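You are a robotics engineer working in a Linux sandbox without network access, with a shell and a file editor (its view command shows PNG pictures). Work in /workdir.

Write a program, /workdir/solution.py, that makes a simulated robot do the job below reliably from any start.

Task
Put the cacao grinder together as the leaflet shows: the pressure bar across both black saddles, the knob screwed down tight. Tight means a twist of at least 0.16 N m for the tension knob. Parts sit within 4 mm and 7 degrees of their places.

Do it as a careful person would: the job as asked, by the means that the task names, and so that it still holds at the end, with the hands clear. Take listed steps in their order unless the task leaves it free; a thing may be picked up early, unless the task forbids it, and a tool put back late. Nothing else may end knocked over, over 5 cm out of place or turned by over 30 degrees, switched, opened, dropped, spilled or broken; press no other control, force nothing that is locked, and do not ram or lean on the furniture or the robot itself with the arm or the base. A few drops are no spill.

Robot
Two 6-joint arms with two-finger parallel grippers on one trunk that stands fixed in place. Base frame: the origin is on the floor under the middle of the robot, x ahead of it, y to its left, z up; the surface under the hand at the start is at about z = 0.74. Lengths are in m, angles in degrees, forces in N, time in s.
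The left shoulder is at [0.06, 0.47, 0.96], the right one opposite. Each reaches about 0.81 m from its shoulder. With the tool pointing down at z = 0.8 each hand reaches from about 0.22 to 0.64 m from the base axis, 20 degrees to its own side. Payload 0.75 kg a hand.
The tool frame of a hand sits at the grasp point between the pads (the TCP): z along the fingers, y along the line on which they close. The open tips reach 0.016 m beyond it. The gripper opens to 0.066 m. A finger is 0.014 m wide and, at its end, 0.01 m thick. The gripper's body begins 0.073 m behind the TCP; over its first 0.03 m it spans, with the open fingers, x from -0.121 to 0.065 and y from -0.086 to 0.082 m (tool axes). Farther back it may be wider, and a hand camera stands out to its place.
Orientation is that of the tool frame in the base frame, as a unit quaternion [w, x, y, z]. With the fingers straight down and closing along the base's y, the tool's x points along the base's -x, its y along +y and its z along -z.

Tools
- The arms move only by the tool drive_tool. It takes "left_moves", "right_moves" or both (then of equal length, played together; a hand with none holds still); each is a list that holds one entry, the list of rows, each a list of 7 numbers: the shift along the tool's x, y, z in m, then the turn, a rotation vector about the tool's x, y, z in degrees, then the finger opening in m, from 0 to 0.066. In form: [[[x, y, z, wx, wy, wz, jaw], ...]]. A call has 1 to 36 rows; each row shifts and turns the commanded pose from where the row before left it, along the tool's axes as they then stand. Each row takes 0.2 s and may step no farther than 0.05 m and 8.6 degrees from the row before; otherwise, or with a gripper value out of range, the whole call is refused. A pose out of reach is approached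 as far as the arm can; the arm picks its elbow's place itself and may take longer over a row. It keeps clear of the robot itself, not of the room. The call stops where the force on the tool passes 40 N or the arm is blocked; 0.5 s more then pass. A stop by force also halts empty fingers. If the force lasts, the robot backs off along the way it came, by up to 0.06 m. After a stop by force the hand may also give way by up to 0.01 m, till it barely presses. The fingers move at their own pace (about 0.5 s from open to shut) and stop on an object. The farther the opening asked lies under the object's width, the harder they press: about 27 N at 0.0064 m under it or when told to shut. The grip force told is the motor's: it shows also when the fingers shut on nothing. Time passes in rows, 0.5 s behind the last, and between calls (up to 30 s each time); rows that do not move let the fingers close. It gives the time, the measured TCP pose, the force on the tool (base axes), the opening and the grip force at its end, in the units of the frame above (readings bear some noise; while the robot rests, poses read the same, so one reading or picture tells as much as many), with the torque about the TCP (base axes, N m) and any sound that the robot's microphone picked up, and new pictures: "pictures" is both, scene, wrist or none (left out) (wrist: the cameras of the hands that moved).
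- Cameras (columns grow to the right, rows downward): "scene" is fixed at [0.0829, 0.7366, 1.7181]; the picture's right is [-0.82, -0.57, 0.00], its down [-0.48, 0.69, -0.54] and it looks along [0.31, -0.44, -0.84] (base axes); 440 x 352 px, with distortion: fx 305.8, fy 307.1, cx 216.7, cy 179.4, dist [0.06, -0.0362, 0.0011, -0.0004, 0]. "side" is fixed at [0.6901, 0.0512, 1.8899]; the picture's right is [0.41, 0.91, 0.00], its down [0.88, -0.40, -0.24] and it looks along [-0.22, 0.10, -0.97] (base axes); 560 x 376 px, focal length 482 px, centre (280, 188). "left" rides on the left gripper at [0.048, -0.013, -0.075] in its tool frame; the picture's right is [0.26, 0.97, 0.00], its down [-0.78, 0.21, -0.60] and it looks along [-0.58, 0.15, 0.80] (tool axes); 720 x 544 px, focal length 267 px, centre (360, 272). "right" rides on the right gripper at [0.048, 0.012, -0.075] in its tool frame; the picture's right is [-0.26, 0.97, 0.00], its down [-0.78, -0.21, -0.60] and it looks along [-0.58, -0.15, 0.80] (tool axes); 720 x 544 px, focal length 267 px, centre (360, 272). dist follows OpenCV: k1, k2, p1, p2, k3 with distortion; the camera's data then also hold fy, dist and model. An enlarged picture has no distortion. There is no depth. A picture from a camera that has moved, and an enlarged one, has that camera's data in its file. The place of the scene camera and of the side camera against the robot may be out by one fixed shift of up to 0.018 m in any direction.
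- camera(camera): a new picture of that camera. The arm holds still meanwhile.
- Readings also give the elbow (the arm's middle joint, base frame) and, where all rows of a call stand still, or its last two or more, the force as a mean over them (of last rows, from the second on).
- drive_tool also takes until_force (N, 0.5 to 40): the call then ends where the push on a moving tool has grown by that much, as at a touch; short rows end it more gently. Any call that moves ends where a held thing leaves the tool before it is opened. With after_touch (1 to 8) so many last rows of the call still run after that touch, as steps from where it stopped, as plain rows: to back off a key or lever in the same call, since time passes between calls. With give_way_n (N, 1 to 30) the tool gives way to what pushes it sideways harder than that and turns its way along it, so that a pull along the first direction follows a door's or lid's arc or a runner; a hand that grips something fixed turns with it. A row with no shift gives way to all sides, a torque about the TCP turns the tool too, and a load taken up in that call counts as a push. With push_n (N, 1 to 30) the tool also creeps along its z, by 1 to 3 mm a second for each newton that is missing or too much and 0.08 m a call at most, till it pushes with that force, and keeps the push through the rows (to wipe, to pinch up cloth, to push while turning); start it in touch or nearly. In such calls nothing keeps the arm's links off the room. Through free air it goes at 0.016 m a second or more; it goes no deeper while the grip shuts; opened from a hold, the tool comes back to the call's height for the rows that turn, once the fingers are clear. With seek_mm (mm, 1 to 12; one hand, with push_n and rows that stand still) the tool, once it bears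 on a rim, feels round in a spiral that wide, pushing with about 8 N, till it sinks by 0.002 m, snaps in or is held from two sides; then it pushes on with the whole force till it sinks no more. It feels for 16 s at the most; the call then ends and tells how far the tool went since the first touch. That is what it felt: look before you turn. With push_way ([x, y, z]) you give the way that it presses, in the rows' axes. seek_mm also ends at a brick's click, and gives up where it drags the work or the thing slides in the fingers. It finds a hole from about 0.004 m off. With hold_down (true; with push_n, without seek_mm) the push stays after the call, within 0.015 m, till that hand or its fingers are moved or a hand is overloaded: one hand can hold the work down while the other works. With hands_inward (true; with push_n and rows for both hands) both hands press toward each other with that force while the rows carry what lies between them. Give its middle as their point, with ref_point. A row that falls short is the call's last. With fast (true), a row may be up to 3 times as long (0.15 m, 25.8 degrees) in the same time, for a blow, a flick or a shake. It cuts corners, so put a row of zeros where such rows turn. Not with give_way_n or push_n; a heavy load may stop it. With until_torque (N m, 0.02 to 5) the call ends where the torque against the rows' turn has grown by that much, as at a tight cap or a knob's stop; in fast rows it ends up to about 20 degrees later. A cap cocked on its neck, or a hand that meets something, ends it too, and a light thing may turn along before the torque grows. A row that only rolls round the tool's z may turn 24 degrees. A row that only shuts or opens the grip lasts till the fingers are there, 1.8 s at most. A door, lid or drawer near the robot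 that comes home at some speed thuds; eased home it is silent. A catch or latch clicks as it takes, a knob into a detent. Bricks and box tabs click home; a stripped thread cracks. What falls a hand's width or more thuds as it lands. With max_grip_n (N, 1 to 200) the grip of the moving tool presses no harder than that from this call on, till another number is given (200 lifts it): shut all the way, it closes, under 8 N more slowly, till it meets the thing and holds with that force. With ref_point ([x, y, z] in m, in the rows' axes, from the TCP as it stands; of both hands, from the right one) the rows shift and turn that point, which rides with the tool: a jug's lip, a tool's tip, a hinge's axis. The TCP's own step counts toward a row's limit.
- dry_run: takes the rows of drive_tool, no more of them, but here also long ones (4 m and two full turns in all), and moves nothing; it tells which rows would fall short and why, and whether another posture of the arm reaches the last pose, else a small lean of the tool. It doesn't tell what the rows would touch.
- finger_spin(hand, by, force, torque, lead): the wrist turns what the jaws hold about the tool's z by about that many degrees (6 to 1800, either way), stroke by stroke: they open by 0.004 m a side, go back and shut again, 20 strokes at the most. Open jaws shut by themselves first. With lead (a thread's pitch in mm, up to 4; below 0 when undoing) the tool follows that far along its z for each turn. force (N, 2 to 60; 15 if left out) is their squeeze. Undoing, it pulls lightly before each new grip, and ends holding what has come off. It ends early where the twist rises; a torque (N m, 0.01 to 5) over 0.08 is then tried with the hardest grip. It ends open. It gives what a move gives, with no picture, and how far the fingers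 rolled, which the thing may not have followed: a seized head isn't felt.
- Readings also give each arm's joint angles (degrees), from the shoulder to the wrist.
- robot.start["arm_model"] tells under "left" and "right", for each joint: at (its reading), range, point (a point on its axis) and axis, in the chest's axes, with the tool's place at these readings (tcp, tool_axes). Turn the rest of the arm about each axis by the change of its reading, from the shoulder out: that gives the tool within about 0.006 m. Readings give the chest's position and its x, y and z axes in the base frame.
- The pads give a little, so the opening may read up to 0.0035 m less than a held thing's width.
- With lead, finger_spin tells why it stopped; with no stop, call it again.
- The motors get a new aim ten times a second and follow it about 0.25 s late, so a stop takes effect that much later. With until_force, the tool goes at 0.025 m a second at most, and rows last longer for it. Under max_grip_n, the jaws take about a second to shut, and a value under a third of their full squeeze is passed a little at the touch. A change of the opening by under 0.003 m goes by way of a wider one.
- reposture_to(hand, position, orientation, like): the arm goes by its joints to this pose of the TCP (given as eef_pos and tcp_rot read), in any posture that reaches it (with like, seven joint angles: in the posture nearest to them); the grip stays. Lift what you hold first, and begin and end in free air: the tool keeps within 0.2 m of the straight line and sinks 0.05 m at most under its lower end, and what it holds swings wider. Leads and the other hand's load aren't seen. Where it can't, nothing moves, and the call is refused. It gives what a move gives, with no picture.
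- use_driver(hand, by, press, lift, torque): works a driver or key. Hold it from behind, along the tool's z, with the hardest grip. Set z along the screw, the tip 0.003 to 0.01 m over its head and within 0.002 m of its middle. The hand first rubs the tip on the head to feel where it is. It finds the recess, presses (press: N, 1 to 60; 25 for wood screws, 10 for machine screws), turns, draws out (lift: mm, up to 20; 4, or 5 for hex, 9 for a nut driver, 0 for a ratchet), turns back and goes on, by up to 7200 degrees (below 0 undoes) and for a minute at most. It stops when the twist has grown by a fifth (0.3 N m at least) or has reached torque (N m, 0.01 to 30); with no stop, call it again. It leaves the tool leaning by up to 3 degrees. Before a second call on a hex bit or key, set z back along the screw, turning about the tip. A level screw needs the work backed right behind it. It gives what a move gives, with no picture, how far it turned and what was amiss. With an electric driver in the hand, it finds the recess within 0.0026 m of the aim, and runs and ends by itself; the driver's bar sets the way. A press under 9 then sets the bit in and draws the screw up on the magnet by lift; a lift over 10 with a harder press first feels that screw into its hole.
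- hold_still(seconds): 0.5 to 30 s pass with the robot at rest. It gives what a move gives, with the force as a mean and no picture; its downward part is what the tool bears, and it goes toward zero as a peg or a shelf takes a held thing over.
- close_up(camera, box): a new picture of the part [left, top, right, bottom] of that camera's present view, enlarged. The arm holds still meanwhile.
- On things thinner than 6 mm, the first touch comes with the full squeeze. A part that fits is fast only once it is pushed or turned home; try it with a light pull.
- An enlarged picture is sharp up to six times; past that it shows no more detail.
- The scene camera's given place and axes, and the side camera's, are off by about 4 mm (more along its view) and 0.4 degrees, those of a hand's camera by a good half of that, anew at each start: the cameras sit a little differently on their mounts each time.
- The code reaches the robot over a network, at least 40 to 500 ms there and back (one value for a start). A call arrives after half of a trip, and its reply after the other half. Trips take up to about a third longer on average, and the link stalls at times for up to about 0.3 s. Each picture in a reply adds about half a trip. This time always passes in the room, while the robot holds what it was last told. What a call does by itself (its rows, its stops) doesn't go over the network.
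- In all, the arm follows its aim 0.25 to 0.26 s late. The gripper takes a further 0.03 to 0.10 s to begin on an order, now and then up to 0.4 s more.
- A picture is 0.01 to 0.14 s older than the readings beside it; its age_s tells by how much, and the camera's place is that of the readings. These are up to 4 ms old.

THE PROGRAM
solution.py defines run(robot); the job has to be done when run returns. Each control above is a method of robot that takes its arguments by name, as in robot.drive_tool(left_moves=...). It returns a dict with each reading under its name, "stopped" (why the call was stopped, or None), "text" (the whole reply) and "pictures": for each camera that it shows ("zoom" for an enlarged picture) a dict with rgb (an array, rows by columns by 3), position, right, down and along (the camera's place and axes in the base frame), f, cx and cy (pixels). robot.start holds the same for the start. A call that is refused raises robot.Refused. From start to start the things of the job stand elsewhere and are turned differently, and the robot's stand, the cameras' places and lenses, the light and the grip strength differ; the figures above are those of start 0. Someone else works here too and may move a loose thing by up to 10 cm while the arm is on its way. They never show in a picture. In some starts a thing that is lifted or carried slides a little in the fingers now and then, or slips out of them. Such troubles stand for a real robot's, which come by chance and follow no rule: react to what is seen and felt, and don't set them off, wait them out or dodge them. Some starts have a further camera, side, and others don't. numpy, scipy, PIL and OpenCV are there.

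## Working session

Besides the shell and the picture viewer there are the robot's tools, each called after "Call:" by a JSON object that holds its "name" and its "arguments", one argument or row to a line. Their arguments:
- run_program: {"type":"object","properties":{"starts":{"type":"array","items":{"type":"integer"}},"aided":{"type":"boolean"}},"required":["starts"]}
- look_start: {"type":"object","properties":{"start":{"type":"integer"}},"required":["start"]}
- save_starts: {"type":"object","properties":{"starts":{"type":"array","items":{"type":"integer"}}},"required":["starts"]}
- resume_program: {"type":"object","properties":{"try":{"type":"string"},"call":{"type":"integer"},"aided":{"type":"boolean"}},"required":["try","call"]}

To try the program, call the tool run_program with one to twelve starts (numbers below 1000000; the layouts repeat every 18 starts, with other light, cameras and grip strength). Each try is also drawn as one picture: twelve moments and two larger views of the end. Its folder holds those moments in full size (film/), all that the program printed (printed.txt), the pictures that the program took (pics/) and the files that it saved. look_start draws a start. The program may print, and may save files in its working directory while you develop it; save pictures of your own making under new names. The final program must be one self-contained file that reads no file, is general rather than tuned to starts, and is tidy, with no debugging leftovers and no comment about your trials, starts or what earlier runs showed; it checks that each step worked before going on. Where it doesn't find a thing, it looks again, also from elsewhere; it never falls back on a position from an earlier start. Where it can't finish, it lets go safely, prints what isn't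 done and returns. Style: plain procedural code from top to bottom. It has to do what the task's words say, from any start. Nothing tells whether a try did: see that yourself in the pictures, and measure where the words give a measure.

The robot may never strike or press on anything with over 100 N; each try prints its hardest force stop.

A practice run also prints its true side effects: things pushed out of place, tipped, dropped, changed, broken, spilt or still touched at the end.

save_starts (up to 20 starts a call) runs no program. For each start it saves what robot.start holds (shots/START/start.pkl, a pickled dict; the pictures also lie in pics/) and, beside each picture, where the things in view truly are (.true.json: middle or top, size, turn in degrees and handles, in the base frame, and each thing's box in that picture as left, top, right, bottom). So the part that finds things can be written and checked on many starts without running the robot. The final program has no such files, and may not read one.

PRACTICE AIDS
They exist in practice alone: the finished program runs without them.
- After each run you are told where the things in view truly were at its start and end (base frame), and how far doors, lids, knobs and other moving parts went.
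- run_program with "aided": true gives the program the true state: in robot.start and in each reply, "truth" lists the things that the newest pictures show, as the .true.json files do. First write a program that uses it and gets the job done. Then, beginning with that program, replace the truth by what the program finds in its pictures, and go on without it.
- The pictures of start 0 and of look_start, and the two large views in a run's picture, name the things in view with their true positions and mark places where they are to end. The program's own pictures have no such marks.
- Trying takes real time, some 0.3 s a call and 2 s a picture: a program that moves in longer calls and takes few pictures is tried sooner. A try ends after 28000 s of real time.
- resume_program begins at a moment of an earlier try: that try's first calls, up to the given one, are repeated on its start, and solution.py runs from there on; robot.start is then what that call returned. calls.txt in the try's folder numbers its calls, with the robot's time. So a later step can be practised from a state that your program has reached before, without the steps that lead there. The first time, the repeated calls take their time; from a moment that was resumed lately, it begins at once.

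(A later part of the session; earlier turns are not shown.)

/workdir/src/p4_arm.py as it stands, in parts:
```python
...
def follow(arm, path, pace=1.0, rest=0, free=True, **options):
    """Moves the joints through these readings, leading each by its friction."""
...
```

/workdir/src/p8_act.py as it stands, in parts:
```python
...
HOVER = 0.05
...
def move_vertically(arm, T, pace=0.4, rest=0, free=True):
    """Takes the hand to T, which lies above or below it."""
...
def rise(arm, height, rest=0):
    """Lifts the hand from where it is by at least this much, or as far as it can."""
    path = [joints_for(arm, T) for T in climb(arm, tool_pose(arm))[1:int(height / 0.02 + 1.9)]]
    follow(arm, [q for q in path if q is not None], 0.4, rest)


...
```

```bash
cd /workdir; cat src/p9_main.py
```

```text
# ---------------------------------------------------------------- searching

# Places of the hand, with its heading, slant and spin, from which the cameras take in the whole table.
SURVEY = {
    "left": [(0.33, 0.46, 1.05, 0, 0, 0), (0.45, 0.35, 1.05, -70, 25, 80), (0.33, 0.28, 1.06, 0, -5, 0),
             (0.33, 0, 1.05, -60, 15, -60), (0.4, 0.1, 1.05, 10, 20, -20), (0.5, 0.08, 1.05, -40, 28, -40),
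             (0.55, 0.3, 1.05, -20, 10, -20), (0.62, 0.14, 1.05, -30, 45, -150), (0.68, 0.42, 1.04, -5, 35, 160),
             (0.55, 0.62, 1.04, 0, 5, 0), (0.34, 0.68, 1.05, 10, 0, 10)],
    "right": [(0.33, -0.3, 1.05, 0, 0, 0), (0.33, -0.02, 1.05, 55, 12, 55), (0.4, -0.05, 1.05, 10, 25, 20),
              (0.52, -0.08, 1.05, 40, 28, 40), (0.55, -0.32, 1.04, 15, 5, 15), (0.64, -0.2, 1.05, 25, 40, 150),
              (0.42, -0.1, 1.05, 80, 25, -60)],
}


def board_end(arm, views):
    """How far to the left the board goes; a wall may stand close beyond it."""
    balance_colours(arm, views)
    green = np.uint8(mean_from_above(views, BOARD_TOP)[0][..., 1] > 0.5)
    return np.percentile(GRID[cv2.morphologyEx(green, cv2.MORPH_OPEN, np.ones((8, 8))) > 0][:, 1], 99)


def survey(arms, drawn_back):
    """Wide and enlarged views of the table from high above it. The arms start and end parked."""
    wide, sharp = [], []
    for arm in arms:
        arm["jaw"] = OPEN
        for x, y, z, heading, slant, spin in SURVEY[arm["hand"]]:
            place = x - drawn_back, y if y < 0.5 else min(y, board_end(arm, wide) - 0.02), z
            follow(arm, [solve(arm["side"], frame(rot(z=heading) @ rot(y=-slant) @ DOWN @ rot(z=spin), place))], rest=2)
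            wide.append(take_picture(arm))
            sharp += [enlarged(arm, box) for box in ((20, 0, 380, 272), (340, 0, 700, 272))]
        follow(arm, [ready_joints(arm)])
    return wide, sharp


def first_look(arms):
    """Calibrates the arms and gives the things on the table; none if the big ones are not found."""
    for drawn_back in (0, 0.03, 0.015):
        for arm in arms:
            arm["errors"] = USUAL_ERRORS
            sync(arm, ready_joints(arm))
        wide, sharp = survey(arms, drawn_back)
        for arm in arms:
            own = [view for view in wide if view["arm"] is arm]
            find_fingers(arm, own)
            balance_colours(arm, [place_view(view) for view in own])
        sharp = [place_view(view) for view in sharp]
        things, sightings = map_big_things(arms, wide, sharp)
        if all(sum(seen["thing"] is thing and seen["miss"] < 8 for seen in sightings) >= 3 for thing in things):
            face_front(named(things, "base")[0], wide, things)
            find_fixtures(wide, wide + sharp, things)
            search_views(arms, things, wide, sharp)
            if missing(things):
                search(arms, things)
            return things
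    return []


def forget(things, thing):
    things[:] = [other for other in things if other is not thing]


def inspect(arms, things, spot, names):
    """Looks closely at the spot from two sides, and adds the thing that lies or leans there if it is of these kinds.

    Close views may disagree a little on where it is, so it is enough if each of them alone shows it clearly."""
    board, views = named(things, "board")[0], []
    radius = 0.012 + max(SHAPES[name]["reach"] for name in names)
    for _ in range(2):
        views += look_at(arms, things, spot + 0.01 * UP, radius, views)[1:]
    for leaning, kinds, most in ((False, names, 0.5), (True, [name for name in names if name not in GRAINY], 0.42)):
        found = list(filter(None, (try_kind(name, spot, views, board, all_but(things), 0.28, leaning) for name in kinds)))
        for thing in found:
            alone = np.mean([refit(thing, [view], things, spread(2, 3), 3 * MM)[1] for view in views])
            thing["share"] = max(thing["share"], alone - 0.15)
        found.sort(key=doubt)
        if found and doubt(found[0]) < most and not any(overlap(found[0], other) for other in all_but(things)):
            things.append({**found[0], "sure": True})
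            return


def search_views(arms, things, wide, sharp):
    """Adds the missing things that the views show, with a closer look at doubtful ones and at unexplained spots."""
    board = named(things, "board")[0]
    find_parts(wide, wide + sharp, things)
    for thing in [thing for thing in loose(things) if "share" in thing and not thing.get("sure")]:
        if doubt(thing) > 0.36:
            forget(things, thing)
            inspect(arms, things, np.r_[middle(thing)[:2], surface_at(board, middle(thing))], [thing["name"]])
        thing["sure"] = True
    if missing(things):
        looks = 0
        for spot in promising_spots(*stand_out(wide, board, all_but(things)), board, all_but(things)):
            names = set(kinds_by_colour(spot, wide + sharp, all_but(things))) & set(missing(things))
            if names and looks < 8 and not covered(spot, all_but(things)):
                inspect(arms, things, spot, sorted(names))
                looks += 1


def search(arms, things):
    """Surveys the whole table anew for the missing parts."""
    park(arms, things)
    search_views(arms, things, *survey(arms, 0.02))


def find_big_near(arms, things, thing, spot):
    """Looks around the spot for a big thing, and moves what rides on it along. Tells whether it is found."""
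    riders, views, found = riders_of(thing, things), [], [(np.eye(4), 0.0)]
    firm = [thing] + named(riders[1:], "drum")
    blockers = placed(all_but(things, *riders))
    for _ in range(2):
        views += look_at(arms, things, np.r_[spot[:2], BOARD_TOP + 0.06], 0.12, views)[:1]
    guesses, yaws = [], range(-40, 41, 10) if thing["name"] == "base" else range(0, RESTS[thing["name"]][0][1], 10)
    for view, yaw in itertools.product(views, yaws):
        motion = upright(frame(thing["pose"][:3, :3], spot), BOARD_TOP) @ turn(z=yaw) @ inv(thing["pose"])
        scene = [(shape, motion @ T) for shape, T in placed(firm)]
        guesses += [(score, slide @ motion) for score, slide in slide_search(view, scene, 0.12, blockers)]
    for _, motion in sorted(guesses, key=lambda guess: -guess[0])[:4]:
        for reach in (0.02, 0.005):
            motion = upright(motion @ thing["pose"], BOARD_TOP) @ inv(thing["pose"])
            scene = [(shape, motion @ T) for shape, T in placed(firm)]
            step, share, _ = fit(views, scene, spread((30, 30, 1), (0.2, 0.2, 10)), reach, blockers)
            motion = step @ motion
        found.append((motion, share))
    motion, share = max(found, key=lambda pair: pair[1])
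    for rider in riders if share > 0.4 else ():
        rider["pose"] = motion @ rider["pose"]
    return share > 0.4


def find_big_again(arms, things, thing):
    """Looks for the base, the drum or the cradle where it should be, where it was taken and then all along the board."""
    poses = [thing[key] for key in ("pose", "taken from") if key in thing]
    poses += [named(things, "board")[0]["pose"] @ shift(x=x) for x in (0.3, 0.1, -0.1, -0.3)]
    return any(find_big_near(arms, things, thing, T[:3, 3]) for T in poses)


def find_again(arms, things, thing):
    """Looks for a loose thing that isn't where it was thought to be."""
    if thing["name"] in ("drum", "cradle"):
        find_big_again(arms, things, thing)
        return
    forget(things, thing)
    spot, wide, sharp = middle(thing) * [1, 1, 0] + BOARD_TOP * UP, [], []
    for _ in range(2):
        views = look_at(arms, things, spot, 0.12, wide)
        wide, sharp = wide + views[:1], sharp + views[1:]
    if wide:
        search_views(arms, things, wide, sharp)


# ---------------------------------------------------------------- the job

def perched(thing, views, things):
    """The pose in which the views best show the part caught somewhere above its place, and its share of edges found."""
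    shape, blockers, guesses = thing["shape"], placed(all_but(things, thing)), []
    for height, yaw in itertools.product(np.arange(0, 0.05, 0.008), range(0, 1 if thing["name"] in ROUND else 180, 12)):
        T = nudge(np.r_[0, 0, height, 0, 0, np.radians(yaw)], middle(thing)) @ thing["pose"]
        guesses += [(score, slide @ T) for score, slide in slide_search(views[0], [(shape, T)], 0.012, blockers)]
    share, T = best_guess(shape, guesses, views[1:], views, blockers)
    if T is None:
        return thing["pose"], share
    motion, share = best_fit(views, [(shape, T)], spread(5, 10), 3 * MM, blockers)
    return motion @ T, share


def is_seated(arms, things, thing, goal, views):
    """Looks whether the part sits at the goal, from other sides too if these views don't show it there.

    If it is seen near the goal but out of place, that pose is kept. Gives None if it isn't seen at all."""
    before, thing["pose"], earlier = thing["pose"], goal, []
    needed = {"ring": 0.72, "runner": 0.42}.get(thing["name"], 0.46)
    for last in (False, False, False, True):
        views = earlier if last else views or look_at(arms, things, middle(thing), thing["shape"]["reach"] + 0.01, earlier)[1:]
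        if not views:
            continue
        pose, share = perched(thing, views, things) if last else refit(thing, views, things, spread(2, 3), 3 * MM)
        coloured = thing["name"] not in LOOKS or has_its_colour({**thing, "pose": pose}, views, all_but(things, thing), 0.6)
        if coloured and share > needed:
            if thing["name"] in ROUND + ("runner",):
                pose = pose @ turn(z=rotvec(inv(pose) @ goal)[2])
            distance, angle = gap(pose @ frame(p=thing["shape"]["middle"]), goal @ frame(p=thing["shape"]["middle"]))
            seated = distance < 4 * MM and angle < 7
            thing["pose"] = goal if seated and thing["name"] not in ("cradle", "runner") else pose
            return seated
        views, earlier = [], views + earlier
    thing["pose"] = before
    return None


def carry_out(plan, arms, things):
    """Makes one planned move, and keeps track of the part whatever becomes of it. Gives what went wrong, or None."""
    arm, thing, base = plan["arm"], plan["thing"], named(things, "base")[0]
    park(arms, things, but=arm)
    trouble = pick_up(plan, things) or put_down(plan, things)
    if not trouble and plan["final"] and thing["name"] == "knob":
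        trouble = screw_down(arms, arm, thing, things)
        thing["seated"], thing["tight"] = trouble != "not there", not trouble
    elif not trouble:
        withdraw(arm, things, max(HOVER, plan["lift"] + 0.012))
    elif arm["held"] and holds(arm):
        lay_down(arm, arms, things)
    elif arm["held"]:
        withdraw(arm, things, HOVER)
    if trouble in ("seat not there", "stuck"):
        find_big_again(arms, things, base)
    if trouble == "lies otherwise" or thing.get("seated"):
        return trouble
    if plan["final"] and thing["name"] != "knob" and norm((thing["pose"] - plan["to"])[:2, 3]) < 0.02:
        goal, views = shift(z=-plan["drop"]) @ plan["to"], [] if trouble else [take_picture(arm, corners_of(thing))]
        found = is_seated(arms, things, thing, goal, views)
        if found is False and views and follow_carrier(plan, views + [take_picture(arm)], things):
            found = is_seated(arms, things, thing, shift(z=-plan["drop"]) @ plan["to"], views)
        if found is False and thing["name"] == "drum" and abs((thing["pose"] - goal)[2, 3]) < 4 * MM:
            slid, found = frame(p=(thing["pose"] - goal)[:3, 3] * [1, 1, 0]), True  # it is on the shaft, so the base has slid
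            thing["pose"], thing["seated"], base["pose"] = slid @ goal, True, slid @ base["pose"]
            find_big_again(arms, things, base)
        thing["seated"] = found
    elif trouble in ("not there", "slipped"):
        found = None
    else:
        found = check_lying(thing, [take_picture(arm, corners_of(thing))], things)
    if found is None:
        find_again(arms, things, thing)
    return trouble


def make_way(arms, things):
    """Sees to it that every part and every seat can be reached when its turn comes."""
    base, board = named(things, "base")[0], named(things, "board")[0]
    for _ in range(8):
        later, barring, tool = plan_pull(arms, things)
        may_roll_off = [runner for runner in loose(things, "runner") if surface_at(board, middle(runner)) == TABLE]
        plans = (plan_move(arms, things, part, foreseen(later, part["name"])) for part in may_roll_off + barring)
        plan = next((plan for plan in plans if np.isfinite(plan["cost"])), None)
        if plan:
            carry_out(plan, arms, things)
        elif tool is not None and not barring:
            pull_base(arms, things, tool, (named(later, "base")[0]["pose"] - base["pose"])[:3, 3])
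            find_big_again(arms, things, base)
        else:
            break
    for _ in range(8):
        plan = plan_fetch(arms, things)
        if not plan:
            break
        carry_out(plan, arms, things)


def fit_part(arms, things, name):
    """Brings one part of this kind to its seat. Tells whether it sits there."""
    troubles = []
    while len(troubles) < 14:
        if not loose(things, name):
            troubles += ["not found"] * 5
            search(arms, things)
            continue
        plan = min((plan_move(arms, things, part) for part in loose(things, name)), key=lambda option: option["cost"])
        if not np.isfinite(plan["cost"]) or troubles[-3:] == ["missed"] * 3:
            if not troubles or name in ("drum", "cradle") or not drag(arms, things, plan["thing"]):
                find_again(arms, things, plan["thing"])
            troubles.append("out of reach")
            continue
        plan["insist"] = troubles[-2:] == ["lies otherwise"] * 2
        troubles.append(carry_out(plan, arms, things))
        if plan["thing"].get("seated"):
            if name == "scraper" and not loose(things, name):
                square_cradle(plan, arms, things)
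            return True
    return False


def open_steps(things):
    return STEPS[sum(bool(thing.get("seated")) for thing in things):]


def work(arms, things):
    """Does what is left of the job, and ends with the hands empty and clear."""
    for arm in arms:
        sync(arm, arm["q"])
        if arm["held"]:
            lay_down(arm, arms, things)
    if not things:
        things += first_look(arms)
    if things:
        if open_steps(things) == STEPS:
            make_way(arms, things)
        for name in open_steps(things):
            if not fit_part(arms, things, name):
                break
        park(arms, things)


def run(robot):
    arms, things = [make_arm(robot, hand) for hand in ("left", "right")], []
    for _ in range(4):
        try:
            work(arms, things)
            break
        except Exception as error:
            print("Interrupted:", error)
    if open_steps(things):
        print("Not done: these parts are not fitted:", ", ".join(open_steps(things)))
    elif not named(things, "knob")[0].get("tight"):
        print("Not done: the knob is not tight.")
    else:
        print("The grinder is put together and its knob is tight.")
```

```bash
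cd /workdir; grep -n "rise" src/*.py; grep -n "move_vertically" src/*.py; cat src/p8_act.py | sed -n 1,330p
```

```text
src/p4_arm.py:72:    rise = np.arctan2(z, out) + np.arccos(np.where(np.abs(cosine) < 1, cosine, np.nan))
src/p4_arm.py:73:    dip = -np.arctan2(z - upper * np.sin(rise), out - upper * np.cos(rise))
src/p4_arm.py:77:    shoulder = np.arctan2(UPPER_ARM[2], UPPER_ARM[0]) - rise
src/p4_arm.py:182:    surprise = np.clip(arm["aim"] - arm["q"] - lead(arm, arm["q"], arm["way"]), -0.6, 0.6)
src/p4_arm.py:183:    surprise *= ((arm["q"] - before) * arm["way"] > 0.2) | (surprise * arm["way"] > 0)
src/p4_arm.py:184:    arm["habit"] = arm["habit"] + surprise * np.array([0.45 * (arm["way"] < 0), [0.15] * 6, 0.45 * (arm["way"] > 0)])
src/p7_plan.py:114:    heading, rise = np.radians(-arm["side"] * q[:, 0]), np.arctan2(UPPER_ARM[2], UPPER_ARM[0]) - np.radians(q[:, 1])
src/p7_plan.py:116:    elbow = SHOULDER * [1, arm["side"], 1] + norm(UPPER_ARM) * (out * np.cos(rise)[:, None] + np.outer(np.sin(rise), UP))
src/p8_act.py:97:def rise(arm, height, rest=0):
src/p8_act.py:315:        rise(arm, hover[2, 3] - tool[2, 3], rest=3)
src/p8_act.py:482:    rise(arm, height)
src/p8_act.py:547:    rise(arm, HOVER)
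src/p8_act.py:621:        risen = (tool_pose(arm) - pressed)[2, 3]
src/p8_act.py:622:        if risen > 7 * MM or pull - risen > 8 * MM:
src/p8_act.py:624:    if risen < 7 * MM:
src/p8_act.py:626:    return risen < 7 * MM
src/p8_act.py:86:def move_vertically(arm, T, pace=0.4, rest=0, free=True):
src/p8_act.py:258:        move_vertically(arm, shift(z=0.016) @ tool)
src/p8_act.py:262:        move_vertically(arm, shift(z=1.5 * MM) @ tool, 0.15, free=False)
src/p8_act.py:304:        move_vertically(arm, hover)
src/p8_act.py:324:        move_vertically(arm, shift(z=hover[2, 3] - tool[2, 3]) @ tool, 0.25)
src/p8_act.py:349:        through = move_vertically(arm, above(arm, target, aim), 0.12)
src/p8_act.py:375:        move_vertically(arm, above(arm, target, height + 5 * MM), 0.15)
src/p8_act.py:458:            move_vertically(arm, above(arm, target, plan["lift"] + height), 0.15)
src/p8_act.py:540:    move_vertically(arm, shift(z=0.016) @ tool)
src/p8_act.py:542:    move_vertically(arm, shift(z=-0.012) @ tool, 0.15, free=False)
src/p8_act.py:560:    move_vertically(arm, tool)
src/p8_act.py:572:    move_vertically(arm, shift(z=0.04) @ tool_pose(arm))
src/p8_act.py:615:    move_vertically(arm, tool, 0.1, free=False)
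src/p8_act.py:620:        move_vertically(arm, shift(z=pull) @ pressed, 0.15, free=False)
src/p8_act.py:665:        move_vertically(arm, tool, 0.15, free=False)


# ---------------------------------------------------------------- moving about

HOVER = 0.05
ROUND = ("drum", "ring", "seat", "spring", "knob")


def heights_to_joints(arm, T, heights):
    path = [joints_for(arm, shift(z=height) @ T) for height in heights]
    return [q for q in path if q is not None]


def climb(arm, T):
    """Poses in steps straight up from T, drawn in toward the shoulder where that is out of reach."""
    inward = unit((SHOULDER * [1, arm["side"], 1] - T[:3, 3]) * [1, 1, 0])
    poses = [T]
    while poses[-1][2, 3] < 1.15:
        options = np.array([frame(p=0.02 * UP + pull * inward) @ poses[-1] for pull in np.arange(0, 0.04, 0.002)])
        good = within_limits(rough_joints(arm, options))
        if not good.any():
            break
        poses.append(options[good.argmax()])
    return poses


def carried_points(arm):
    points = hand_points(round(max(arm["jaw"], arm["opening"]) / MM))
    if arm["held"]:
        points = np.vstack([points, np.float32(carry(arm["hold"], part_points(arm["held"]["name"])))])
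    return points


def line_clearance(arm, room, a, b):
    """The clearance of the hand, its load and the forearm while the joints go straight from a to b."""
    q = np.linspace(a, b, int(np.abs(a - b) @ [1, 1, 1, 0.4, 0.4, 0.2]) + 2)
    poses = np.array([shift(z=-0.01) @ tool_pose(arm, angles, np.zeros(6)) for angles in q])
    if not within_limits(q[1:-1]).all():
        return 0
    return min(clearance_at(room, poses, carried_points(arm)).min(), forearm_clearance(room, arm, poses, q).min())


def ready_joints(arm):
    return solve(arm["side"], frame(DOWN, (0.3, 0.47 * arm["side"], 1.1)))


def route(arm, room, T):
    """Joint angles that lead up from where the hand is, across above everything, and down to T; None if there are none."""
    ends = [climb(arm, tool_pose(arm)), climb(arm, T)]
    joints = [[joints_for(arm, pose) for pose in poses] for poses in ends]
    if any(q is None for q in joints[0] + joints[1]):
        return None
    free = [clearance_at(room, shift(z=-0.01) @ np.array(poses), carried_points(arm)) for poses in ends]
    for needed, detour in itertools.product((20, 12, 5), (False, True)):
        for height in np.arange(0.78, 1.17, 0.03):
            i, j = (next((k for k, pose in enumerate(poses) if pose[2, 3] >= height and room_at[k] >= needed), len(poses) - 1)
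                    for poses, room_at in zip(ends, free))
            corners = [joints[0][i], joints[1][j]]
            if detour:
                corners.insert(1, np.r_[np.mean(corners, 0)[0], ready_joints(arm)[1:5], np.mean(corners, 0)[5]])
            if all(line_clearance(arm, room, a, b) >= needed for a, b in zip(corners, corners[1:])):
                return joints[0][1:i + 1] + corners[1:] + joints[1][:j + 1][::-1]
    return None


def travel(arm, things, T):
    """Takes the hand to T and lets it come to rest. Tells whether it got there."""
    now = tool_pose(arm)
    if gap(shift(z=T[2, 3] - now[2, 3]) @ now, T) < (3 * MM, 3) and gap(now, T)[1] < 3:
        path = heights_to_joints(arm, T, np.linspace(now[2, 3] - T[2, 3], 0, 4)[1:])
    else:
        path = route(arm, make_room(things, [arm["held"]]), T)
    if not path or not follow(arm, path, 0.6 if arm["load"] > 0.3 else 1.0, rest=1):
        return False
    order(arm, arm["aim"])
    return True


def park(arms, things, but=None):
    """Takes the arms out of each other's way."""
    for arm in arms:
        if arm is not but and np.abs(arm["q"] - ready_joints(arm)).max() > 8:
            travel(arm, things, tool_pose(arm, ready_joints(arm)))


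def move_vertically(arm, T, pace=0.4, rest=0, free=True):
    """Takes the hand to T, which lies above or below it."""
    drop = tool_pose(arm)[2, 3] - T[2, 3]
    heights = np.linspace(drop, 0, int(abs(drop) / 0.015) + 3)
    path = heights_to_joints(arm, T, heights)
    if arm["load"] == MASSES["drum"]:
        places = (T @ arm["hold"])[:3, 3] + np.outer(heights, UP)
        path = (heavy_path(arm, upright(tool_pose(arm) @ arm["hold"], 0), places, arm["hold"]) or [path])[0]
    return follow(arm, path[1:], pace, rest, free)


def rise(arm, height, rest=0):
    """Lifts the hand from where it is by at least this much, or as far as it can."""
    path = [joints_for(arm, T) for T in climb(arm, tool_pose(arm))[1:int(height / 0.02 + 1.9)]]
    follow(arm, [q for q in path if q is not None], 0.4, rest)


def set_jaw(arm, opening):
    arm["jaw"] = float(np.clip(opening, 0, OPEN))
    send(arm, [], rest=2)


# ---------------------------------------------------------------- looking closely

def enlarged(arm, box):
    """A view of this part of the hand camera's picture, taken again while the arm still creeps."""
    for _ in range(3):
        before = tool_pose(arm)
        picture = arm["robot"].close_up(camera=arm["hand"], box=[round(float(side)) for side in box])["pictures"]["zoom"]
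        take_readings(arm, arm["robot"].hold_still(seconds=0.5))
        if gap(tool_pose(arm), before)[0] < 0.7 * MM:
            break
    return hand_view(arm, picture)


def take_picture(arm, points=None):
    """A view from where the hand rests, enlarged around the points if there are any."""
    size = np.array(arm["lens"]["rgb"].shape[1::-1])
    box = np.r_[0, 0, size]
    if points is not None:
        pixels = project({**arm["lens"], "pose": tool_pose(arm) @ camera_mount(arm)}, points).clip(0, size)
        half = size / 2 * np.clip(((np.ptp(pixels, axis=0) + 40) / size).max(), 1 / 6, 1)
        centre = np.clip((pixels.min(0) + pixels.max(0)) / 2, half, size - half)
        box = np.r_[centre - half, centre + half]
    return enlarged(arm, box)


def corners_of(thing):
    return carry(thing["pose"], thing["shape"]["corners"])


def refit(thing, views, things, prior, reach):
    """The best pose near the thing's supposed one, and the share of its edges found there."""
    motion, share = best_fit(views, placed([thing]), prior, reach, placed(all_but(things, thing)))
    return motion @ thing["pose"], share


def check_lying(thing, views, things):
    """Corrects the pose of a loose thing. Gives the pose in which this camera sees it, or None."""
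    board = named(things, "board")[0]
    share, seen = fit_lying(thing["shape"], thing["pose"], views, board, placed(all_but(things, thing)), 5 * MM)
    if share < enough(thing):
        return None
    put_at(thing, seen, board)
    centre = carry(seen, thing["shape"]["middle"])
    sight, off = centre - views[0]["pose"][:3, 3], centre[2] - middle(thing)[2]
    along_sight = sight / sight[2] * (np.clip(off, -1.5 * MM, 0) - off)
    return frame(p=along_sight + off * UP) @ thing["pose"]


def check_hold(arm, views, things):
    """Corrects how the part sits between the pads, where it may have slid or swung. Tells whether it is seen there."""
    thing, tool, found = arm["held"], views[0]["tool"], []
    needed, unlikely = (0.4, 0.08) if thing["name"] == "runner" else (enough(thing), 0.18)
    prior = spread((2, 0.5, 2.5), (1.5, 1.5 if thing["name"] == "knob" else 5, 1.5), tool[:3, :3])
    guesses = [(np.eye(4), 2.5, 0), (np.eye(4), 6, 0.03), (shift(z=-4 * MM), 4, 0.03), (shift(z=4 * MM), 4, 0.03)]
    guesses += [(nudge(np.radians([0, 0, 0, 0, swung, 0]), PAD), 4, unlikely) for swung in (12, -12, 24, -24, 36, -36)]
    for motion, reach, handicap in guesses:
        thing["pose"] = tool @ motion @ arm["hold"]
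        pose, share = refit(thing, views, things, prior, reach * MM)
        found.append((share - handicap, share, pose))
        if share - handicap > needed + unlikely:
            break
    _, share, pose = max(found, key=lambda option: option[0])
    if share > needed:
        arm["hold"] = inv(tool) @ pose
    thing["pose"] = tool @ arm["hold"]
    return share > needed


def riders_of(carrier, things):
    """The carrier and the parts that are seated on it."""
    kinds = {"base": STEPS, "cradle": ("runner", "saddle", "scraper")}.get(carrier["name"], ())
    return [carrier] + [thing for thing in named(things, *kinds) if thing.get("seated")]


def check_carrier(carrier, views, things):
    """Corrects the pose of the base or the cradle, with all that sits on it. Tells whether it is seen."""
    firm = [carrier] + named(riders_of(carrier, things)[1:], "drum")
    scene, blockers, starts = placed(firm), placed(all_but(things, *firm)), [np.eye(4)]
    prior = spread((2, 2, 0.6), (0.15, 0.15, 1)) if carrier["name"] == "base" else spread((2, 2, 0.6), (0.5, 0.5, 3))
    for yaw in (0,) if carrier["name"] == "base" else (0, 4, -4):
        turned = carrier["pose"] @ turn(z=yaw) @ inv(carrier["pose"])
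        slides = slide_search(views[0], [(shape, turned @ T) for shape, T in scene], 8 * MM, blockers)
        starts += [slide @ turned for _, slide in slides]
    motion, share, _ = max((fit(views, scene, prior, 3 * MM, blockers, start) for start in starts), key=lambda found: found[1])
    if share > 0.4:
        for thing in riders_of(carrier, things):
            thing["pose"] = motion @ thing["pose"]
    return share > 0.4


def look_at(arms, things, point, radius, earlier):
    """A wide and an enlarged view of the surroundings of the point, from another side than the earlier views."""
    turns = np.array([frame(rot(z=heading) @ rot(y=-tilt) @ DOWN @ rot(z=spin)) for heading in range(-90, 91, 30)
                      for tilt in (0, 15, 30, 45) for spin in range(0, 360, 60)])
    sights, room, options = turns[:, :3, :3] @ unit(np.array([-0.22, 0, 1])), make_room(things), []
    around = point + 0.5 * radius * np.array([X, -X, Y, -Y, 0 * X])
    for arm, distance in itertools.product(arms, (0.17, 0.24, 0.31)):
        tools = turns.copy()
        tools[:, :3, 3] = point - distance * sights - turns[:, :3, :3] @ arm["eye"][:3, 3]
        q = rough_joints(arm, tools)
        costs = strain(q) + 4 * (1 + sights[:, 2]) + np.abs(np.nan_to_num(q) - arm["q"]).max(1) / 150
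        costs += 15 * abs(distance - 0.12 - 1.5 * radius)
        for view in earlier:
            costs += 12 * np.maximum(sights @ unit(point - view["pose"][:3, 3]) - 0.85, 0)
        for i in np.argsort(costs)[:np.isfinite(costs).sum()][:40]:
            if clearance_at(room, tools[i:i + 1], hand_points(66))[0] >= 20:
                view = {**arm["lens"], "pose": tools[i] @ arm["eye"], "blockers": []}
                taller = [thing for thing in all_but(things) if not covered(point, [thing])]
                options.append((costs[i] - 6 * shows(view, around, taller).mean(), arm, tools[i]))
    for _, arm, tool in sorted(options, key=lambda option: option[0])[:4]:
        park(arms, things, but=arm)
        arm["jaw"] = arm["jaw"] if arm["held"] else OPEN
        if travel(arm, things, tool):
            return [take_picture(arm), take_picture(arm, point + radius * np.vstack([np.eye(3), -np.eye(2, 3)]))]
    return []


# ---------------------------------------------------------------- picking and placing

def locate(arm, thing, things):
    """The pose in which the hand's camera sees the loose thing, or None. A runner may have rolled on a little."""
    seen = check_lying(thing, [take_picture(arm, corners_of(thing))], things)
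    if seen is None and thing["name"] == "runner":
        way, board = np.cross(thing["pose"][:3, 2], UP), named(things, "board")[0]
        views = [take_picture(arm, np.vstack([corners_of(thing) + 0.06 * way, corners_of(thing) - 0.06 * way]))]
        share, T = max((fit_lying(thing["shape"], frame(p=rolled * way) @ thing["pose"], views, board,
                                  placed(all_but(things, thing)), 4 * MM) for rolled in np.arange(-0.06, 0.061, 0.008)),
                       key=lambda found: found[0])
        if share > enough(thing) + 0.08:
            put_at(thing, T, board)
            seen = check_lying(thing, [take_picture(arm, corners_of(thing))], things)
    return seen


def holds(arm):
    """Whether the fingers still stand as far apart as when they took the part."""
    return arm["opening"] > 0.55 * arm["width"]


def let_go(arm, spare=SPARE):
    arm["held"] = None
    set_jaw(arm, arm["width"] + spare)
    if arm["load"] > 0.3:
        arm["habit"] = arm["unladen habit"]
    arm["load"] = 0.0


def reach_down(arm, tool):
    """Lowers the open hand to this pose, from above again if it doesn't get there closely. Tells whether it is down."""
    for _ in range(3):
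        move_vertically(arm, shift(z=0.016) @ tool)
        if offset(arm, tool, PAD)[2] < -0.026 and push(arm) > 12:
            return False
        settle(arm, shift(z=0.016) @ tool, PAD, 1.5 * MM, 4 * MM, 2)
        move_vertically(arm, shift(z=1.5 * MM) @ tool, 0.15, free=False)
        aside, bears = settle(arm, tool, PAD, 1.0 * MM, 0.8 * MM), push(arm) > 16
        if bears:
            sync(arm, arm["q"])
        if aside < (3 if bears else 2) * MM and offset(arm, tool, PAD)[2] > -(4.5 if bears else 2) * MM:
            break
    return offset(arm, tool, PAD)[2] > -6 * MM


def grasp(arm):
    """Shuts the fingers gently, so that they don't flick the part away, and then firmly."""
    arm["jaw"] = 0.0
    send(arm, [], rest=3, max_grip_n=6)
    send(arm, [], rest=2, max_grip_n=200)


def pick_up(plan, things):
    """Takes the thing as planned. Gives what went wrong, or None."""
    arm, thing = plan["arm"], plan["thing"]
    thing["pose"], arm["width"] = plan["from"], plan["width"]
    room = make_room(things, [thing])
    lift = lift_to_clear(room, thing["name"], thing["pose"])
    hover = climb(arm, thing["pose"] @ plan["grip"])[:int(max(HOVER, lift + 0.02) / 0.02 + 1.5)][-1]
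    roomy = clearance_at(make_room(things), [hover], hand_points(66))[0] >= 5
    arm["jaw"] = OPEN if roomy else min(OPEN, plan["width"] + SPARE)
    if not travel(arm, things, hover):
        return "no way"
    seen = locate(arm, thing, things)
    if seen is None:
        return "not there"
    if thing["name"] in ROUND + ("runner",) and thing["name"] != "knob":
        seen = seen @ turn(z=rotvec(inv(seen) @ plan["from"])[2])
    tool, planned = seen @ plan["grip"], plan["from"] @ plan["grip"]
    arm["jaw"] = min(OPEN, plan["width"] + SPARE)
    distance, angle = gap(tool @ frame(p=PAD), planned @ frame(p=PAD))
    tight = clearance_at(room, [thing["pose"] @ plan["grip"]], hand_points(round(arm["jaw"] / MM)))[0] < 3
    if (angle > 6 or distance > (4 * MM if tight or thing["name"] == "drum" else 0.07)) and not plan.get("insist"):
        return "lies otherwise"
    if not within_limits(rough_joints(arm, tool)):
        return "lies otherwise"
    if distance > 4 * MM:
        hover = frame(p=(tool - planned)[:3, 3]) @ hover
        move_vertically(arm, hover)
    down = reach_down(arm, shift(z=-0.4 * MM) @ tool)
    grip, point, axis = inv(seen) @ tool_pose(arm), plan["grip"][:3, 3], plan["grip"][:3, 1]
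    if down:
        grasp(arm)
    for spot, way, width, _, _ in GRIPS[thing["name"]]:  # a part that is taken askew may swing round onto its flats
        if not holds(arm) and abs(arm["opening"] - width * MM) < 1.5 * MM and abs(way @ axis) > 0.25:
            point, axis, arm["width"] = np.array(spot) * MM, way * np.sign(way @ axis), width * MM
    if not holds(arm) or arm["opening"] > plan["width"] + 3 * MM:
        thing["failed grips"] = thing.get("failed grips", []) + [tool]
        let_go(arm)
        rise(arm, hover[2, 3] - tool[2, 3], rest=3)
        return "missed"
    thing["failed grips"] = []
    square_on = frame(swing(grip[:3, 1], axis) @ grip[:3, :3])
    square_on[:3, 3] = carry(grip, PAD) - square_on[:3, :3] @ PAD
    square_on = square_on @ shift(y=(point - square_on[:3, 3]) @ axis)
    arm["hold"], arm["held"], arm["load"] = inv(square_on), thing, MASSES.get(thing["name"], 0.02)
    thing["taken from"], arm["unladen habit"] = thing["pose"], arm["habit"]
    if thing["name"] != "drum":
        move_vertically(arm, shift(z=hover[2, 3] - tool[2, 3]) @ tool, 0.25)
    return "slipped" if not holds(arm) else None if arm["width"] == plan["width"] else "turned in the hand"


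def above(arm, target, height):
    """The tool's pose that holds the part this high above the target.
```

```bash
cd /workdir; sed -n 330,680p src/p8_act.py
```

```text
    A round part keeps its present turn. A saddle keeps out from the cradle's hub till its legs are past it."""
    if arm["held"]["name"] in ROUND:
        target = target @ turn(z=rotvec(inv(target) @ tool_pose(arm) @ arm["hold"])[2])
    out = np.interp(height, (0.02, 0.028), (0.6 * MM, 3 * MM)) if arm["held"]["name"] == "saddle" else 0
    return frame(p=height * UP + out * arm["outward"]) @ target @ inv(arm["hold"])


def height_above(arm, target, point):
    return -offset(arm, above(arm, target, 0), point)[2]


def lower(arm, target, point, lag=np.inf):
    """Lowers the held part toward the target in short steps, till it is there or catches. Gives the height left.

    High above the target it counts as caught as soon as it lags this far behind."""
    heights, habit, halts = [np.inf, height_above(arm, target, point)], arm["habit"], 0
    while True:
        aim = max(heights[-1] - 9 * MM, 0)
        through = move_vertically(arm, above(arm, target, aim), 0.12)
        heights.append(height_above(arm, target, point))
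        there = heights[-1] < (3 if aim == 0 else 1.2) * MM
        halts = halts + 1 if heights[-2] - heights[-1] < 2 * MM or heights[-3] - heights[-1] < 9 * MM else 0
        caught = halts > (0 if push(arm) > 8.5 else 2) or aim > 0.018 and heights[-1] - aim > lag
        if not through or there or caught:
            arm["habit"] = habit
            return heights[-1]


def feel_in(arm):
    """Lets the held part feel for its hole with a light push, and pushes it home."""
    down = read_pose(arm, arm["reply"])[:3, :3].T @ -UP
    take_readings(arm, arm["robot"].drive_tool(**{arm["hand"] + "_moves": [[[0.0] * 6 + [arm["jaw"]]] * 2]},
                                               push_n=8, seek_mm=4, push_way=down.tolist()))
    sync(arm, arm["q"])


def astray(arm, target, point):
    return norm(offset(arm, above(arm, target, 0), point)[:2])


def work_in(arm, target, point, lift):
    """Lowers the held part onto its seat from this high. Where it catches, it is aimed anew or feels its way."""
    height = lower(arm, target, point)
    if height > lift - 0.012 and astray(arm, target, point) > 1.5 * MM:
        move_vertically(arm, above(arm, target, height + 5 * MM), 0.15)
        settle(arm, above(arm, target, height + 3 * MM), point, 0.7 * MM, 2 * MM, yaw=2)
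        height = lower(arm, target, point)
    while height > 3 * MM and holds(arm):
        feel_in(arm)
        if not 3 * MM < height_above(arm, target, point) < height - 4 * MM or astray(arm, target, point) > 10 * MM:
            break
        height = lower(arm, target, point)


def follow_carrier(plan, views, things):
    """Moves the plan's target along with the thing that it rides on, as the views show that. Tells whether they do."""
    carrier = seats(plan["thing"]["name"], things)[1]
    on_carrier = inv(carrier["pose"]) @ plan["to"]
    seen = check_carrier(carrier, views, things)
    plan["to"] = carrier["pose"] @ on_carrier
    return seen


def is_home(plan, things, point):
    """Whether the held part has gone down into its seat, and not beside it. The cradle may have turned to take it in."""
    arm, carrier = plan["arm"], seats(plan["thing"]["name"], things)[1]
    if height_above(arm, plan["to"], point) > 4 * MM:
        return False
    if astray(arm, plan["to"], point) > 3.5 * MM and carrier["name"] == "cradle":
        follow_carrier(plan, [take_picture(arm)], things)
    return astray(arm, plan["to"], point) < 6 * MM


def lowest_point(arm, target):
    """The middle of the held part's underside at the target, in the tool's frame."""
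    shape = arm["held"]["shape"]
    underside = np.r_[carry(target, shape["middle"])[:2], carry(target, shape["corners"])[:, 2].min()]
    return carry(arm["hold"] @ inv(target), underside)


def bring_over(plan, things):
    """Carries the held part to just above its target and checks both. Gives what went wrong, or None."""
    arm, thing = plan["arm"], plan["thing"]
    room, arm["outward"] = make_room(things, [thing]), np.zeros(3)
    plan["lift"] = lift_to_clear(room, thing["name"], plan["to"])
    if thing["name"] == "knob" and plan["final"]:
        plan["to"] = plan["to"] @ turn(z=sweep(arm, room, plan["to"], plan["to"] @ inv(arm["hold"]))[0])
    if thing["name"] == "drum":
        start = tool_pose(arm) @ arm["hold"]
        found = heavy_path(arm, start, drum_places(room, start, plan["to"]), arm["hold"])
        there = found and follow(arm, found[0], 0.6, rest=3)
    else:
        there = travel(arm, things, shift(z=plan["lift"] + 0.012) @ plan["to"] @ inv(arm["hold"]))
    thing["pose"] = tool_pose(arm) @ arm["hold"]
    if not holds(arm):
        return "slipped"
    if not there:
        return "not carried"
    views = [take_picture(arm, np.vstack([corners_of(thing), corners_of(thing) - 0.03 * UP]))]
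    if not check_hold(arm, views, things) and plan["final"] and thing["name"] != "drum":
        return "askew in the hand"
    if not plan["final"] or thing["name"] == "drum":
        return None
    if not follow_carrier(plan, views + [take_picture(arm)], things):
        return "seat not there"
    carrier = seats(thing["name"], things)[1]
    if carrier["name"] == "cradle":
        arm["outward"] = unit((plan["to"] - carrier["pose"])[:3, 3] * [1, 1, 0])
    tool, points = plan["to"] @ inv(arm["hold"]), hand_points(round(arm["opening"] / MM))
    if joints_for(arm, tool) is None or clearance_at(make_room(things, [thing]), [shift(z=3 * MM) @ tool], points)[0] < 0:
        return "askew in the hand"
    return None


def put_down(plan, things):
    """Carries the held part to its target and lowers it there. Gives what went wrong, or None.

    A runner would swing between the pads if it were pushed, so it is lifted and aimed a little differently instead."""
    arm, thing = plan["arm"], plan["thing"]
    wary = plan["final"] and thing["name"] == "runner"
    for inward, lag in ((0.7, 3.2), (1.5, 3.5), (0, 4), (0.7, 5), (2.2, 6), (-0.7, 7)) if wary else [(0, np.inf)] * 4:
        trouble = bring_over(plan, things)
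        if trouble:
            return trouble
        target = frame(p=-inward * MM * arm["outward"]) @ plan["to"]
        point = lowest_point(arm, target)
        for height in (6 * MM, MM):
            move_vertically(arm, above(arm, target, plan["lift"] + height), 0.15)
        if plan["final"]:
            settle(arm, above(arm, target, plan["lift"] + MM), point, 0.7 * MM, 3 * MM, yaw=8 if thing["name"] in ROUND else 1)
        if wary or not plan["final"]:
            home = lower(arm, target, point, lag * MM) < 12 * MM
        elif thing["name"] == "knob":
            home = lower(arm, target, point) < 6 * MM and start_thread(arm, target, things)
        else:
            work_in(arm, target, point, plan["lift"])
            home, target = is_home(plan, things, point), plan["to"]
        thing["pose"] = tool_pose(arm) @ arm["hold"]
        if not holds(arm):
            return "slipped"
        if home:
            thing["pose"] = above(arm, target, -plan["drop"]) @ arm["hold"]
            return None
    return "stuck"


def withdraw(arm, things, height):
    """Lets go, with the fingers as far apart as there is room for, and lifts the hand away."""
    room, spares = make_room(things), np.array([27, 18]) * MM
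    fingers_at = [hand_points(round(min(arm["width"] + spare, OPEN) / MM))[HAND_SHARES != 0] for spare in spares]
    let_go(arm, max(spares[[clearance_at(room, [tool_pose(arm)], points)[0] >= 3 for points in fingers_at]], default=SPARE))
    rise(arm, height)
    set_jaw(arm, OPEN)


def lay_down(arm, arms, things):
    """Puts the held part on a free place of the board, or failing that where it came from."""
    thing = arm["held"]
    room, target = make_room(things, [thing]), thing["taken from"]
    if thing["name"] != "drum":
        places, lay = free_places(arms, room, named(things, "board")[0], thing["name"])
        grip = {"pose": inv(arm["hold"])[None], "width": np.array([arm["width"]])}
        costs, twins = hold_costs([arm], room, thing["name"], grip, places, 0.03)
        if np.isfinite(costs).any():
            best = (costs[:, 0, 0] + lay).argmin()
            target = places[best] @ symmetries(thing["name"])[twins[best, 0, 0]]
    if put_down({"arm": arm, "thing": thing, "to": target, "final": False, "drop": 0}, things) and holds(arm):
        held = tool_pose(arm) @ arm["hold"]
        beneath = shift(z=TABLE - carry(held, thing["shape"]["corners"])[:, 2].min()) @ held
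        arm["outward"] = np.zeros(3)
        lower(arm, beneath, lowest_point(arm, beneath))
        thing["pose"] = tool_pose(arm) @ arm["hold"]
    withdraw(arm, things, HOVER)


def square_cradle(plan, arms, things):
    """Swings the cradle, which has play on the shaft, square to the base by the scraper that was just set in."""
    arm, scraper = plan["arm"], plan["thing"]
    base, cradle = named(things, "base")[0], named(things, "cradle")[0]
    park(arms, things, but=arm)
    for _ in range(3):
        there = travel(arm, things, shift(z=HOVER) @ scraper["pose"] @ plan["grip"])
        seen = there and check_carrier(cradle, [take_picture(arm), take_picture(arm, corners_of(cradle))], things)
        yaw = (rotvec(base["pose"] @ inv(cradle["pose"]))[2] + 90) % 180 - 90
        if not seen or abs(yaw) < 1.5:
            return
        tool, arm["jaw"] = scraper["pose"] @ plan["grip"], plan["width"] + SPARE
        if reach_down(arm, tool):
            grasp(arm)
            motion = nudge(np.radians([0, 0, 0, 0, 0, yaw + 0.5 * np.sign(yaw)]), cradle["pose"][:3, 3])
            settle(arm, motion @ tool, PAD, 0.7 * MM, 2 * MM, yaw=1.5)
            for rider in riders_of(cradle, things):
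                rider["pose"] = motion @ rider["pose"]
        withdraw(arm, things, HOVER)


def drag(arms, things, thing):
    """Draws a part out of an awkward place with the fingertips. Tells whether it is seen in a new one.

    The soft arm presses with a few newtons when it is aimed a little way into the part."""
    arm, tool, way = plan_drag(arms, things, thing) or (None, None, None)
    if arm is None:
        return False
    touch, arm["jaw"] = inv(thing["pose"]) @ tool, OPEN
    park(arms, things, but=arm)
    seen = locate(arm, thing, things) if travel(arm, things, climb(arm, tool)[:4][-1]) else None
    if seen is None or not within_limits(rough_joints(arm, seen @ touch)):
        return False
    tool, before, arm["jaw"] = seen @ touch, middle(thing), 0.0
    move_vertically(arm, shift(z=0.016) @ tool)
    settle(arm, shift(z=0.016) @ tool, PAD, 1.5 * MM, 8 * MM, 2)
    move_vertically(arm, shift(z=-0.012) @ tool, 0.15, free=False)
    pressed, path = tool_pose(arm), [joints_for(arm, shift(z=-0.012) @ step @ tool) for step in way[1:]]
    follow(arm, [q for q in path if q is not None], 0.1, 2, free=False)
    thing["pose"], thing["failed grips"] = frame(p=-offset(arm, pressed, PAD)[:3] * [1, 1, 0]) @ thing["pose"], []
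    sync(arm, arm["q"])
    rise(arm, HOVER)
    set_jaw(arm, OPEN)
    return locate(arm, thing, things) is not None and norm(middle(thing) - before) > 0.015


def pull_base(arms, things, tool, way):
    """Takes the shaft low down and draws the base along the board."""
    arm, base = arms[0], named(things, "base")[0]
    park(arms, things, but=arm)
    arm["jaw"], arm["width"], grip = OPEN, 0.0176, inv(base["pose"]) @ tool
    if not travel(arm, things, shift(z=0.04) @ tool) or not check_carrier(base, [take_picture(arm)], things):
        return
    arm["jaw"], tool = 0.034, base["pose"] @ grip
    move_vertically(arm, tool)
    settle(arm, tool, PAD, 1.5 * MM, 2 * MM, 3)
    set_jaw(arm, 0)
    for _ in range(6):
        done = (tool_pose(arm) - tool)[:3, 3] @ way / (way @ way)
        path = [joints_for(arm, frame(p=share * way + 5 * MM * UP) @ tool) for share in np.arange(done + 0.1, 1.2, 0.1)]
        if done > 0.9 or not holds(arm) or any(q is None for q in path):
            break
        follow(arm, path, 0.1, free=False)
    base["pose"] = frame(p=(tool_pose(arm) - tool)[:3, 3] * [1, 1, 0]) @ base["pose"]
    sync(arm, arm["q"])
    set_jaw(arm, OPEN)
    move_vertically(arm, shift(z=0.04) @ tool_pose(arm))


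# ---------------------------------------------------------------- the knob

PITCH, THREAD_START, THREAD_END = 1.25 * MM, 208 * MM, 201 * MM
TIGHT = 0.3  # N m above the wrist's friction: about twice the least that counts as tight


def screwed(shaft, angle):
    """The motion that follows the shaft's thread by this angle; below 0 it screws down."""
    return shaft @ shift(z=PITCH * angle / 360) @ turn(z=angle) @ inv(shaft)


def sweep(arm, room, shaft, tool):
    """The first and the last angle of the longest stroke that the hand can make round the shaft from this pose.

    A slanting hand is swung round by the whole arm, which keeps to its path only with a well bent elbow."""
    angles = np.arange(360, -361, -6)
    poses = np.array([shaft @ turn(z=angle) @ inv(shaft) @ tool for angle in angles])
    q = rough_joints(arm, poses)
    good = np.maximum(strain(q), strain(rough_joints(arm, shift(z=0.022) @ poses))) < 2
    good &= (q[:, 2] > 38) | (tool[2, 2] < -0.995)
    good[good] = good.any() and clearance_at(room, poses[good], hand_points(66)) >= 3
    joined = good[:-1] & good[1:] & (np.abs(np.diff(q, axis=0)).max(1) < 15)
    ends = np.flatnonzero(np.diff(np.r_[0, joined, 0])).reshape(-1, 2)
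    return angles[ends[np.diff(ends).argmax()]] if len(ends) else (0, 0)


def stroke(arm, shaft, tool, start, end, **options):
    """Takes the hand along the thread from one angle to another. Tells whether it got through."""
    angles = np.linspace(start, end, int((start - end) / 7.5) + 2)[1:]
    path = [joints_for(arm, screwed(shaft, angle) @ tool) for angle in angles]
    return follow(arm, [q for q in path if q is not None], free=False, **options)


def twist(arm):
    return arm["reply"][arm["hand"] + "_torque"][2]


def start_thread(arm, target, things):
    """Presses the held knob on the shaft's tip and turns it. Tells by a light pull whether the thread has taken it."""
    shaft, tool = named(things, "base")[0]["pose"], above(arm, target, -7 * MM)
    move_vertically(arm, tool, 0.1, free=False)
    first, last = sweep(arm, make_room(things, [arm["held"]]), shaft, tool)
    stroke(arm, shaft, tool, 0, np.clip(last - first + 12, -300, -12), until_torque=0.3)
    pressed = tool_pose(arm)
    for pull in np.arange(5, 18, 4) * MM:
        move_vertically(arm, shift(z=pull) @ pressed, 0.15, free=False)
        risen = (tool_pose(arm) - pressed)[2, 3]
        if risen > 7 * MM or pull - risen > 8 * MM:
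            break
    if risen < 7 * MM:
        sync(arm, arm["q"])
    return risen < 7 * MM


def turn_knob(arm, shaft, tool, span, idle_twists):
    """Grips the knob and turns it by up to span degrees, in short steps once it resists. Tells whether it is tight."""
    set_jaw(arm, 0)
    if not holds(arm) or stroke(arm, shaft, tool, 0, -span, until_torque=0.12):
        idle_twists.append(twist(arm))
        return False
    reached, twists = (rotvec(tool_pose(arm) @ inv(tool))[2] - 10) % 360 - 350, [0.0]
    for angle in np.arange(reached, max(reached - 60, -span), -2):
        stroke(arm, shaft, tool, angle, angle - 2)
        twists.append(twist(arm))
        if min(twists[-2:]) > np.clip(np.median(idle_twists), 0.05, 0.3) + TIGHT:
            return True
    return False


def screw_down(arms, arm, knob, things):
    """Screws the started knob down stroke by stroke. Gives what went wrong, or None."""
    base, room = named(things, "base")[0], make_room(things, [knob])
    grips = [shift(z=0.019) @ turn(y=tilt) @ frame(DOWN) @ shift(z=-0.008) for tilt in (0, 10, -10, 20, -20, 30, -30, 40, -40)]
    tight, height, idle_twists = False, THREAD_START, [twist(arm)]
    for _ in range(40):
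        yaw = rotvec(upright(inv(base["pose"]) @ tool_pose(arm) @ arm["hold"], 0))[2]
        knob["pose"] = base["pose"] @ shift(z=max(height - 0.5 * MM, THREAD_END)) @ turn(z=yaw)
        withdraw(arm, things, 0.02)
        options = [(*sweep(each, room, base["pose"], knob["pose"] @ grip), each, grip) for each in arms for grip in grips]
        first, last, arm, grip = max(options, key=lambda option: min(option[0] - option[1], 130))
        tool, arm["width"], arm["jaw"] = knob["pose"] @ turn(z=first) @ grip, GRIPS["knob"][0][2] * MM, OPEN
        park(arms, things, but=arm)
        if not travel(arm, things, shift(z=0.022) @ tool):
            return "no way"
        pose, share = refit(knob, [take_picture(arm, corners_of(knob))], things, spread(2, (1.5, 1.5, 20)), 3 * MM)
        pose = pose if share > enough(knob) else knob["pose"]
        tool = shift(z=(pose - knob["pose"])[2, 3]) @ tool
        knob["pose"], height, arm["hold"] = pose, (inv(base["pose"]) @ pose)[2, 3], inv(tool) @ pose
        if tight:
            return None if height < THREAD_END + 2.5 * MM else "jammed"
        move_vertically(arm, tool, 0.15, free=False)
        settle(arm, tool, np.array([0, 0, 0.008]), 1.0 * MM, 2 * MM, 3, 3)
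        pressed = shift(z=-5 * MM * (height > THREAD_START - 0.7 * MM)) @ tool
        tight = turn_knob(arm, base["pose"], pressed, min(first - last, 330), idle_twists)
        if not holds(arm):
            break
    trouble = "not tight" if holds(arm) else "not there"
    withdraw(arm, things, HOVER)
    return trouble
```

```bash
cd /workdir; cp -r src bak/src_ctx16; python - <<'E'
import re
p='src/p8_act.py'; s=open(p).read()
s=s.replace("def rise(arm, height, rest=0):","def lift_hand(arm, height, rest=0):").replace("        rise(arm, hover","        lift_hand(arm, hover").replace("    rise(arm, height)","    lift_hand(arm, height)").replace("    rise(arm, HOVER)","    lift_hand(arm, HOVER)")
s=s.replace("def move_vertically(arm, T, pace=0.4, rest=0, free=True):","def move_vertically(arm, T, pace=0.4, free=True):").replace("return follow(arm, path[1:], pace, rest, free)","return follow(arm, path[1:], pace, free=free)")
open(p,'w').write(s)
E
grep -n "def follow" -A22 src/p4_arm.py; grep -n "move_vertically\|rise" dev/harness.py; python dev/lint.py; python dev/build.py dev
```

```text
187:def follow(arm, path, pace=1.0, rest=0, free=True, **options):
188-    """Moves the joints through these readings, leading each by its friction."""
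189-    aims, before, last = [], arm["q"], arm["q"]
190-    for q in path:
191-        arm["way"] = np.where(np.abs(q - last) > 0.05, np.sign(q - last), 0)
192-        aims.append(q + lead(arm, q, arm["way"]))
193-        before, last = last, q
194-    through = send(arm, aims, pace, rest, **options)
195-    if through and free:
196-        learn(arm, before)
197-    return through
198-
199-
200-def offset(arm, T, point):
201-    """The shift of this point of the tool, and the turn, that would take the tool to T."""
202-    now = tool_pose(arm)
203-    return np.r_[carry(T, point) - carry(now, point), rotvec(T @ inv(now))]
204-
205-
206-def correct(arm, miss, point, tolerance):
207-    """Makes up for the miss in one go, with the joints that do it most surely; the others stay stuck in their friction."""
208-    slopes = jacobian(arm["side"], arm["q"], carry(tool_pose(arm), point)) / tolerance[:, None]
209-    best, heavy = (np.inf, np.zeros(6)), overloaded(arm, arm["q"])
64:@wrap('move_vertically')
unused top ['run'] dupes []
keys once ['down', 'along', 'position', 'cx', 'cy', 'stopped', 'ij', 'stable', 'zoom', 'turned in the hand', 'not carried', 'jammed', 'not tight', 'not found', 'out of reach']
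long []
2961 lines
```

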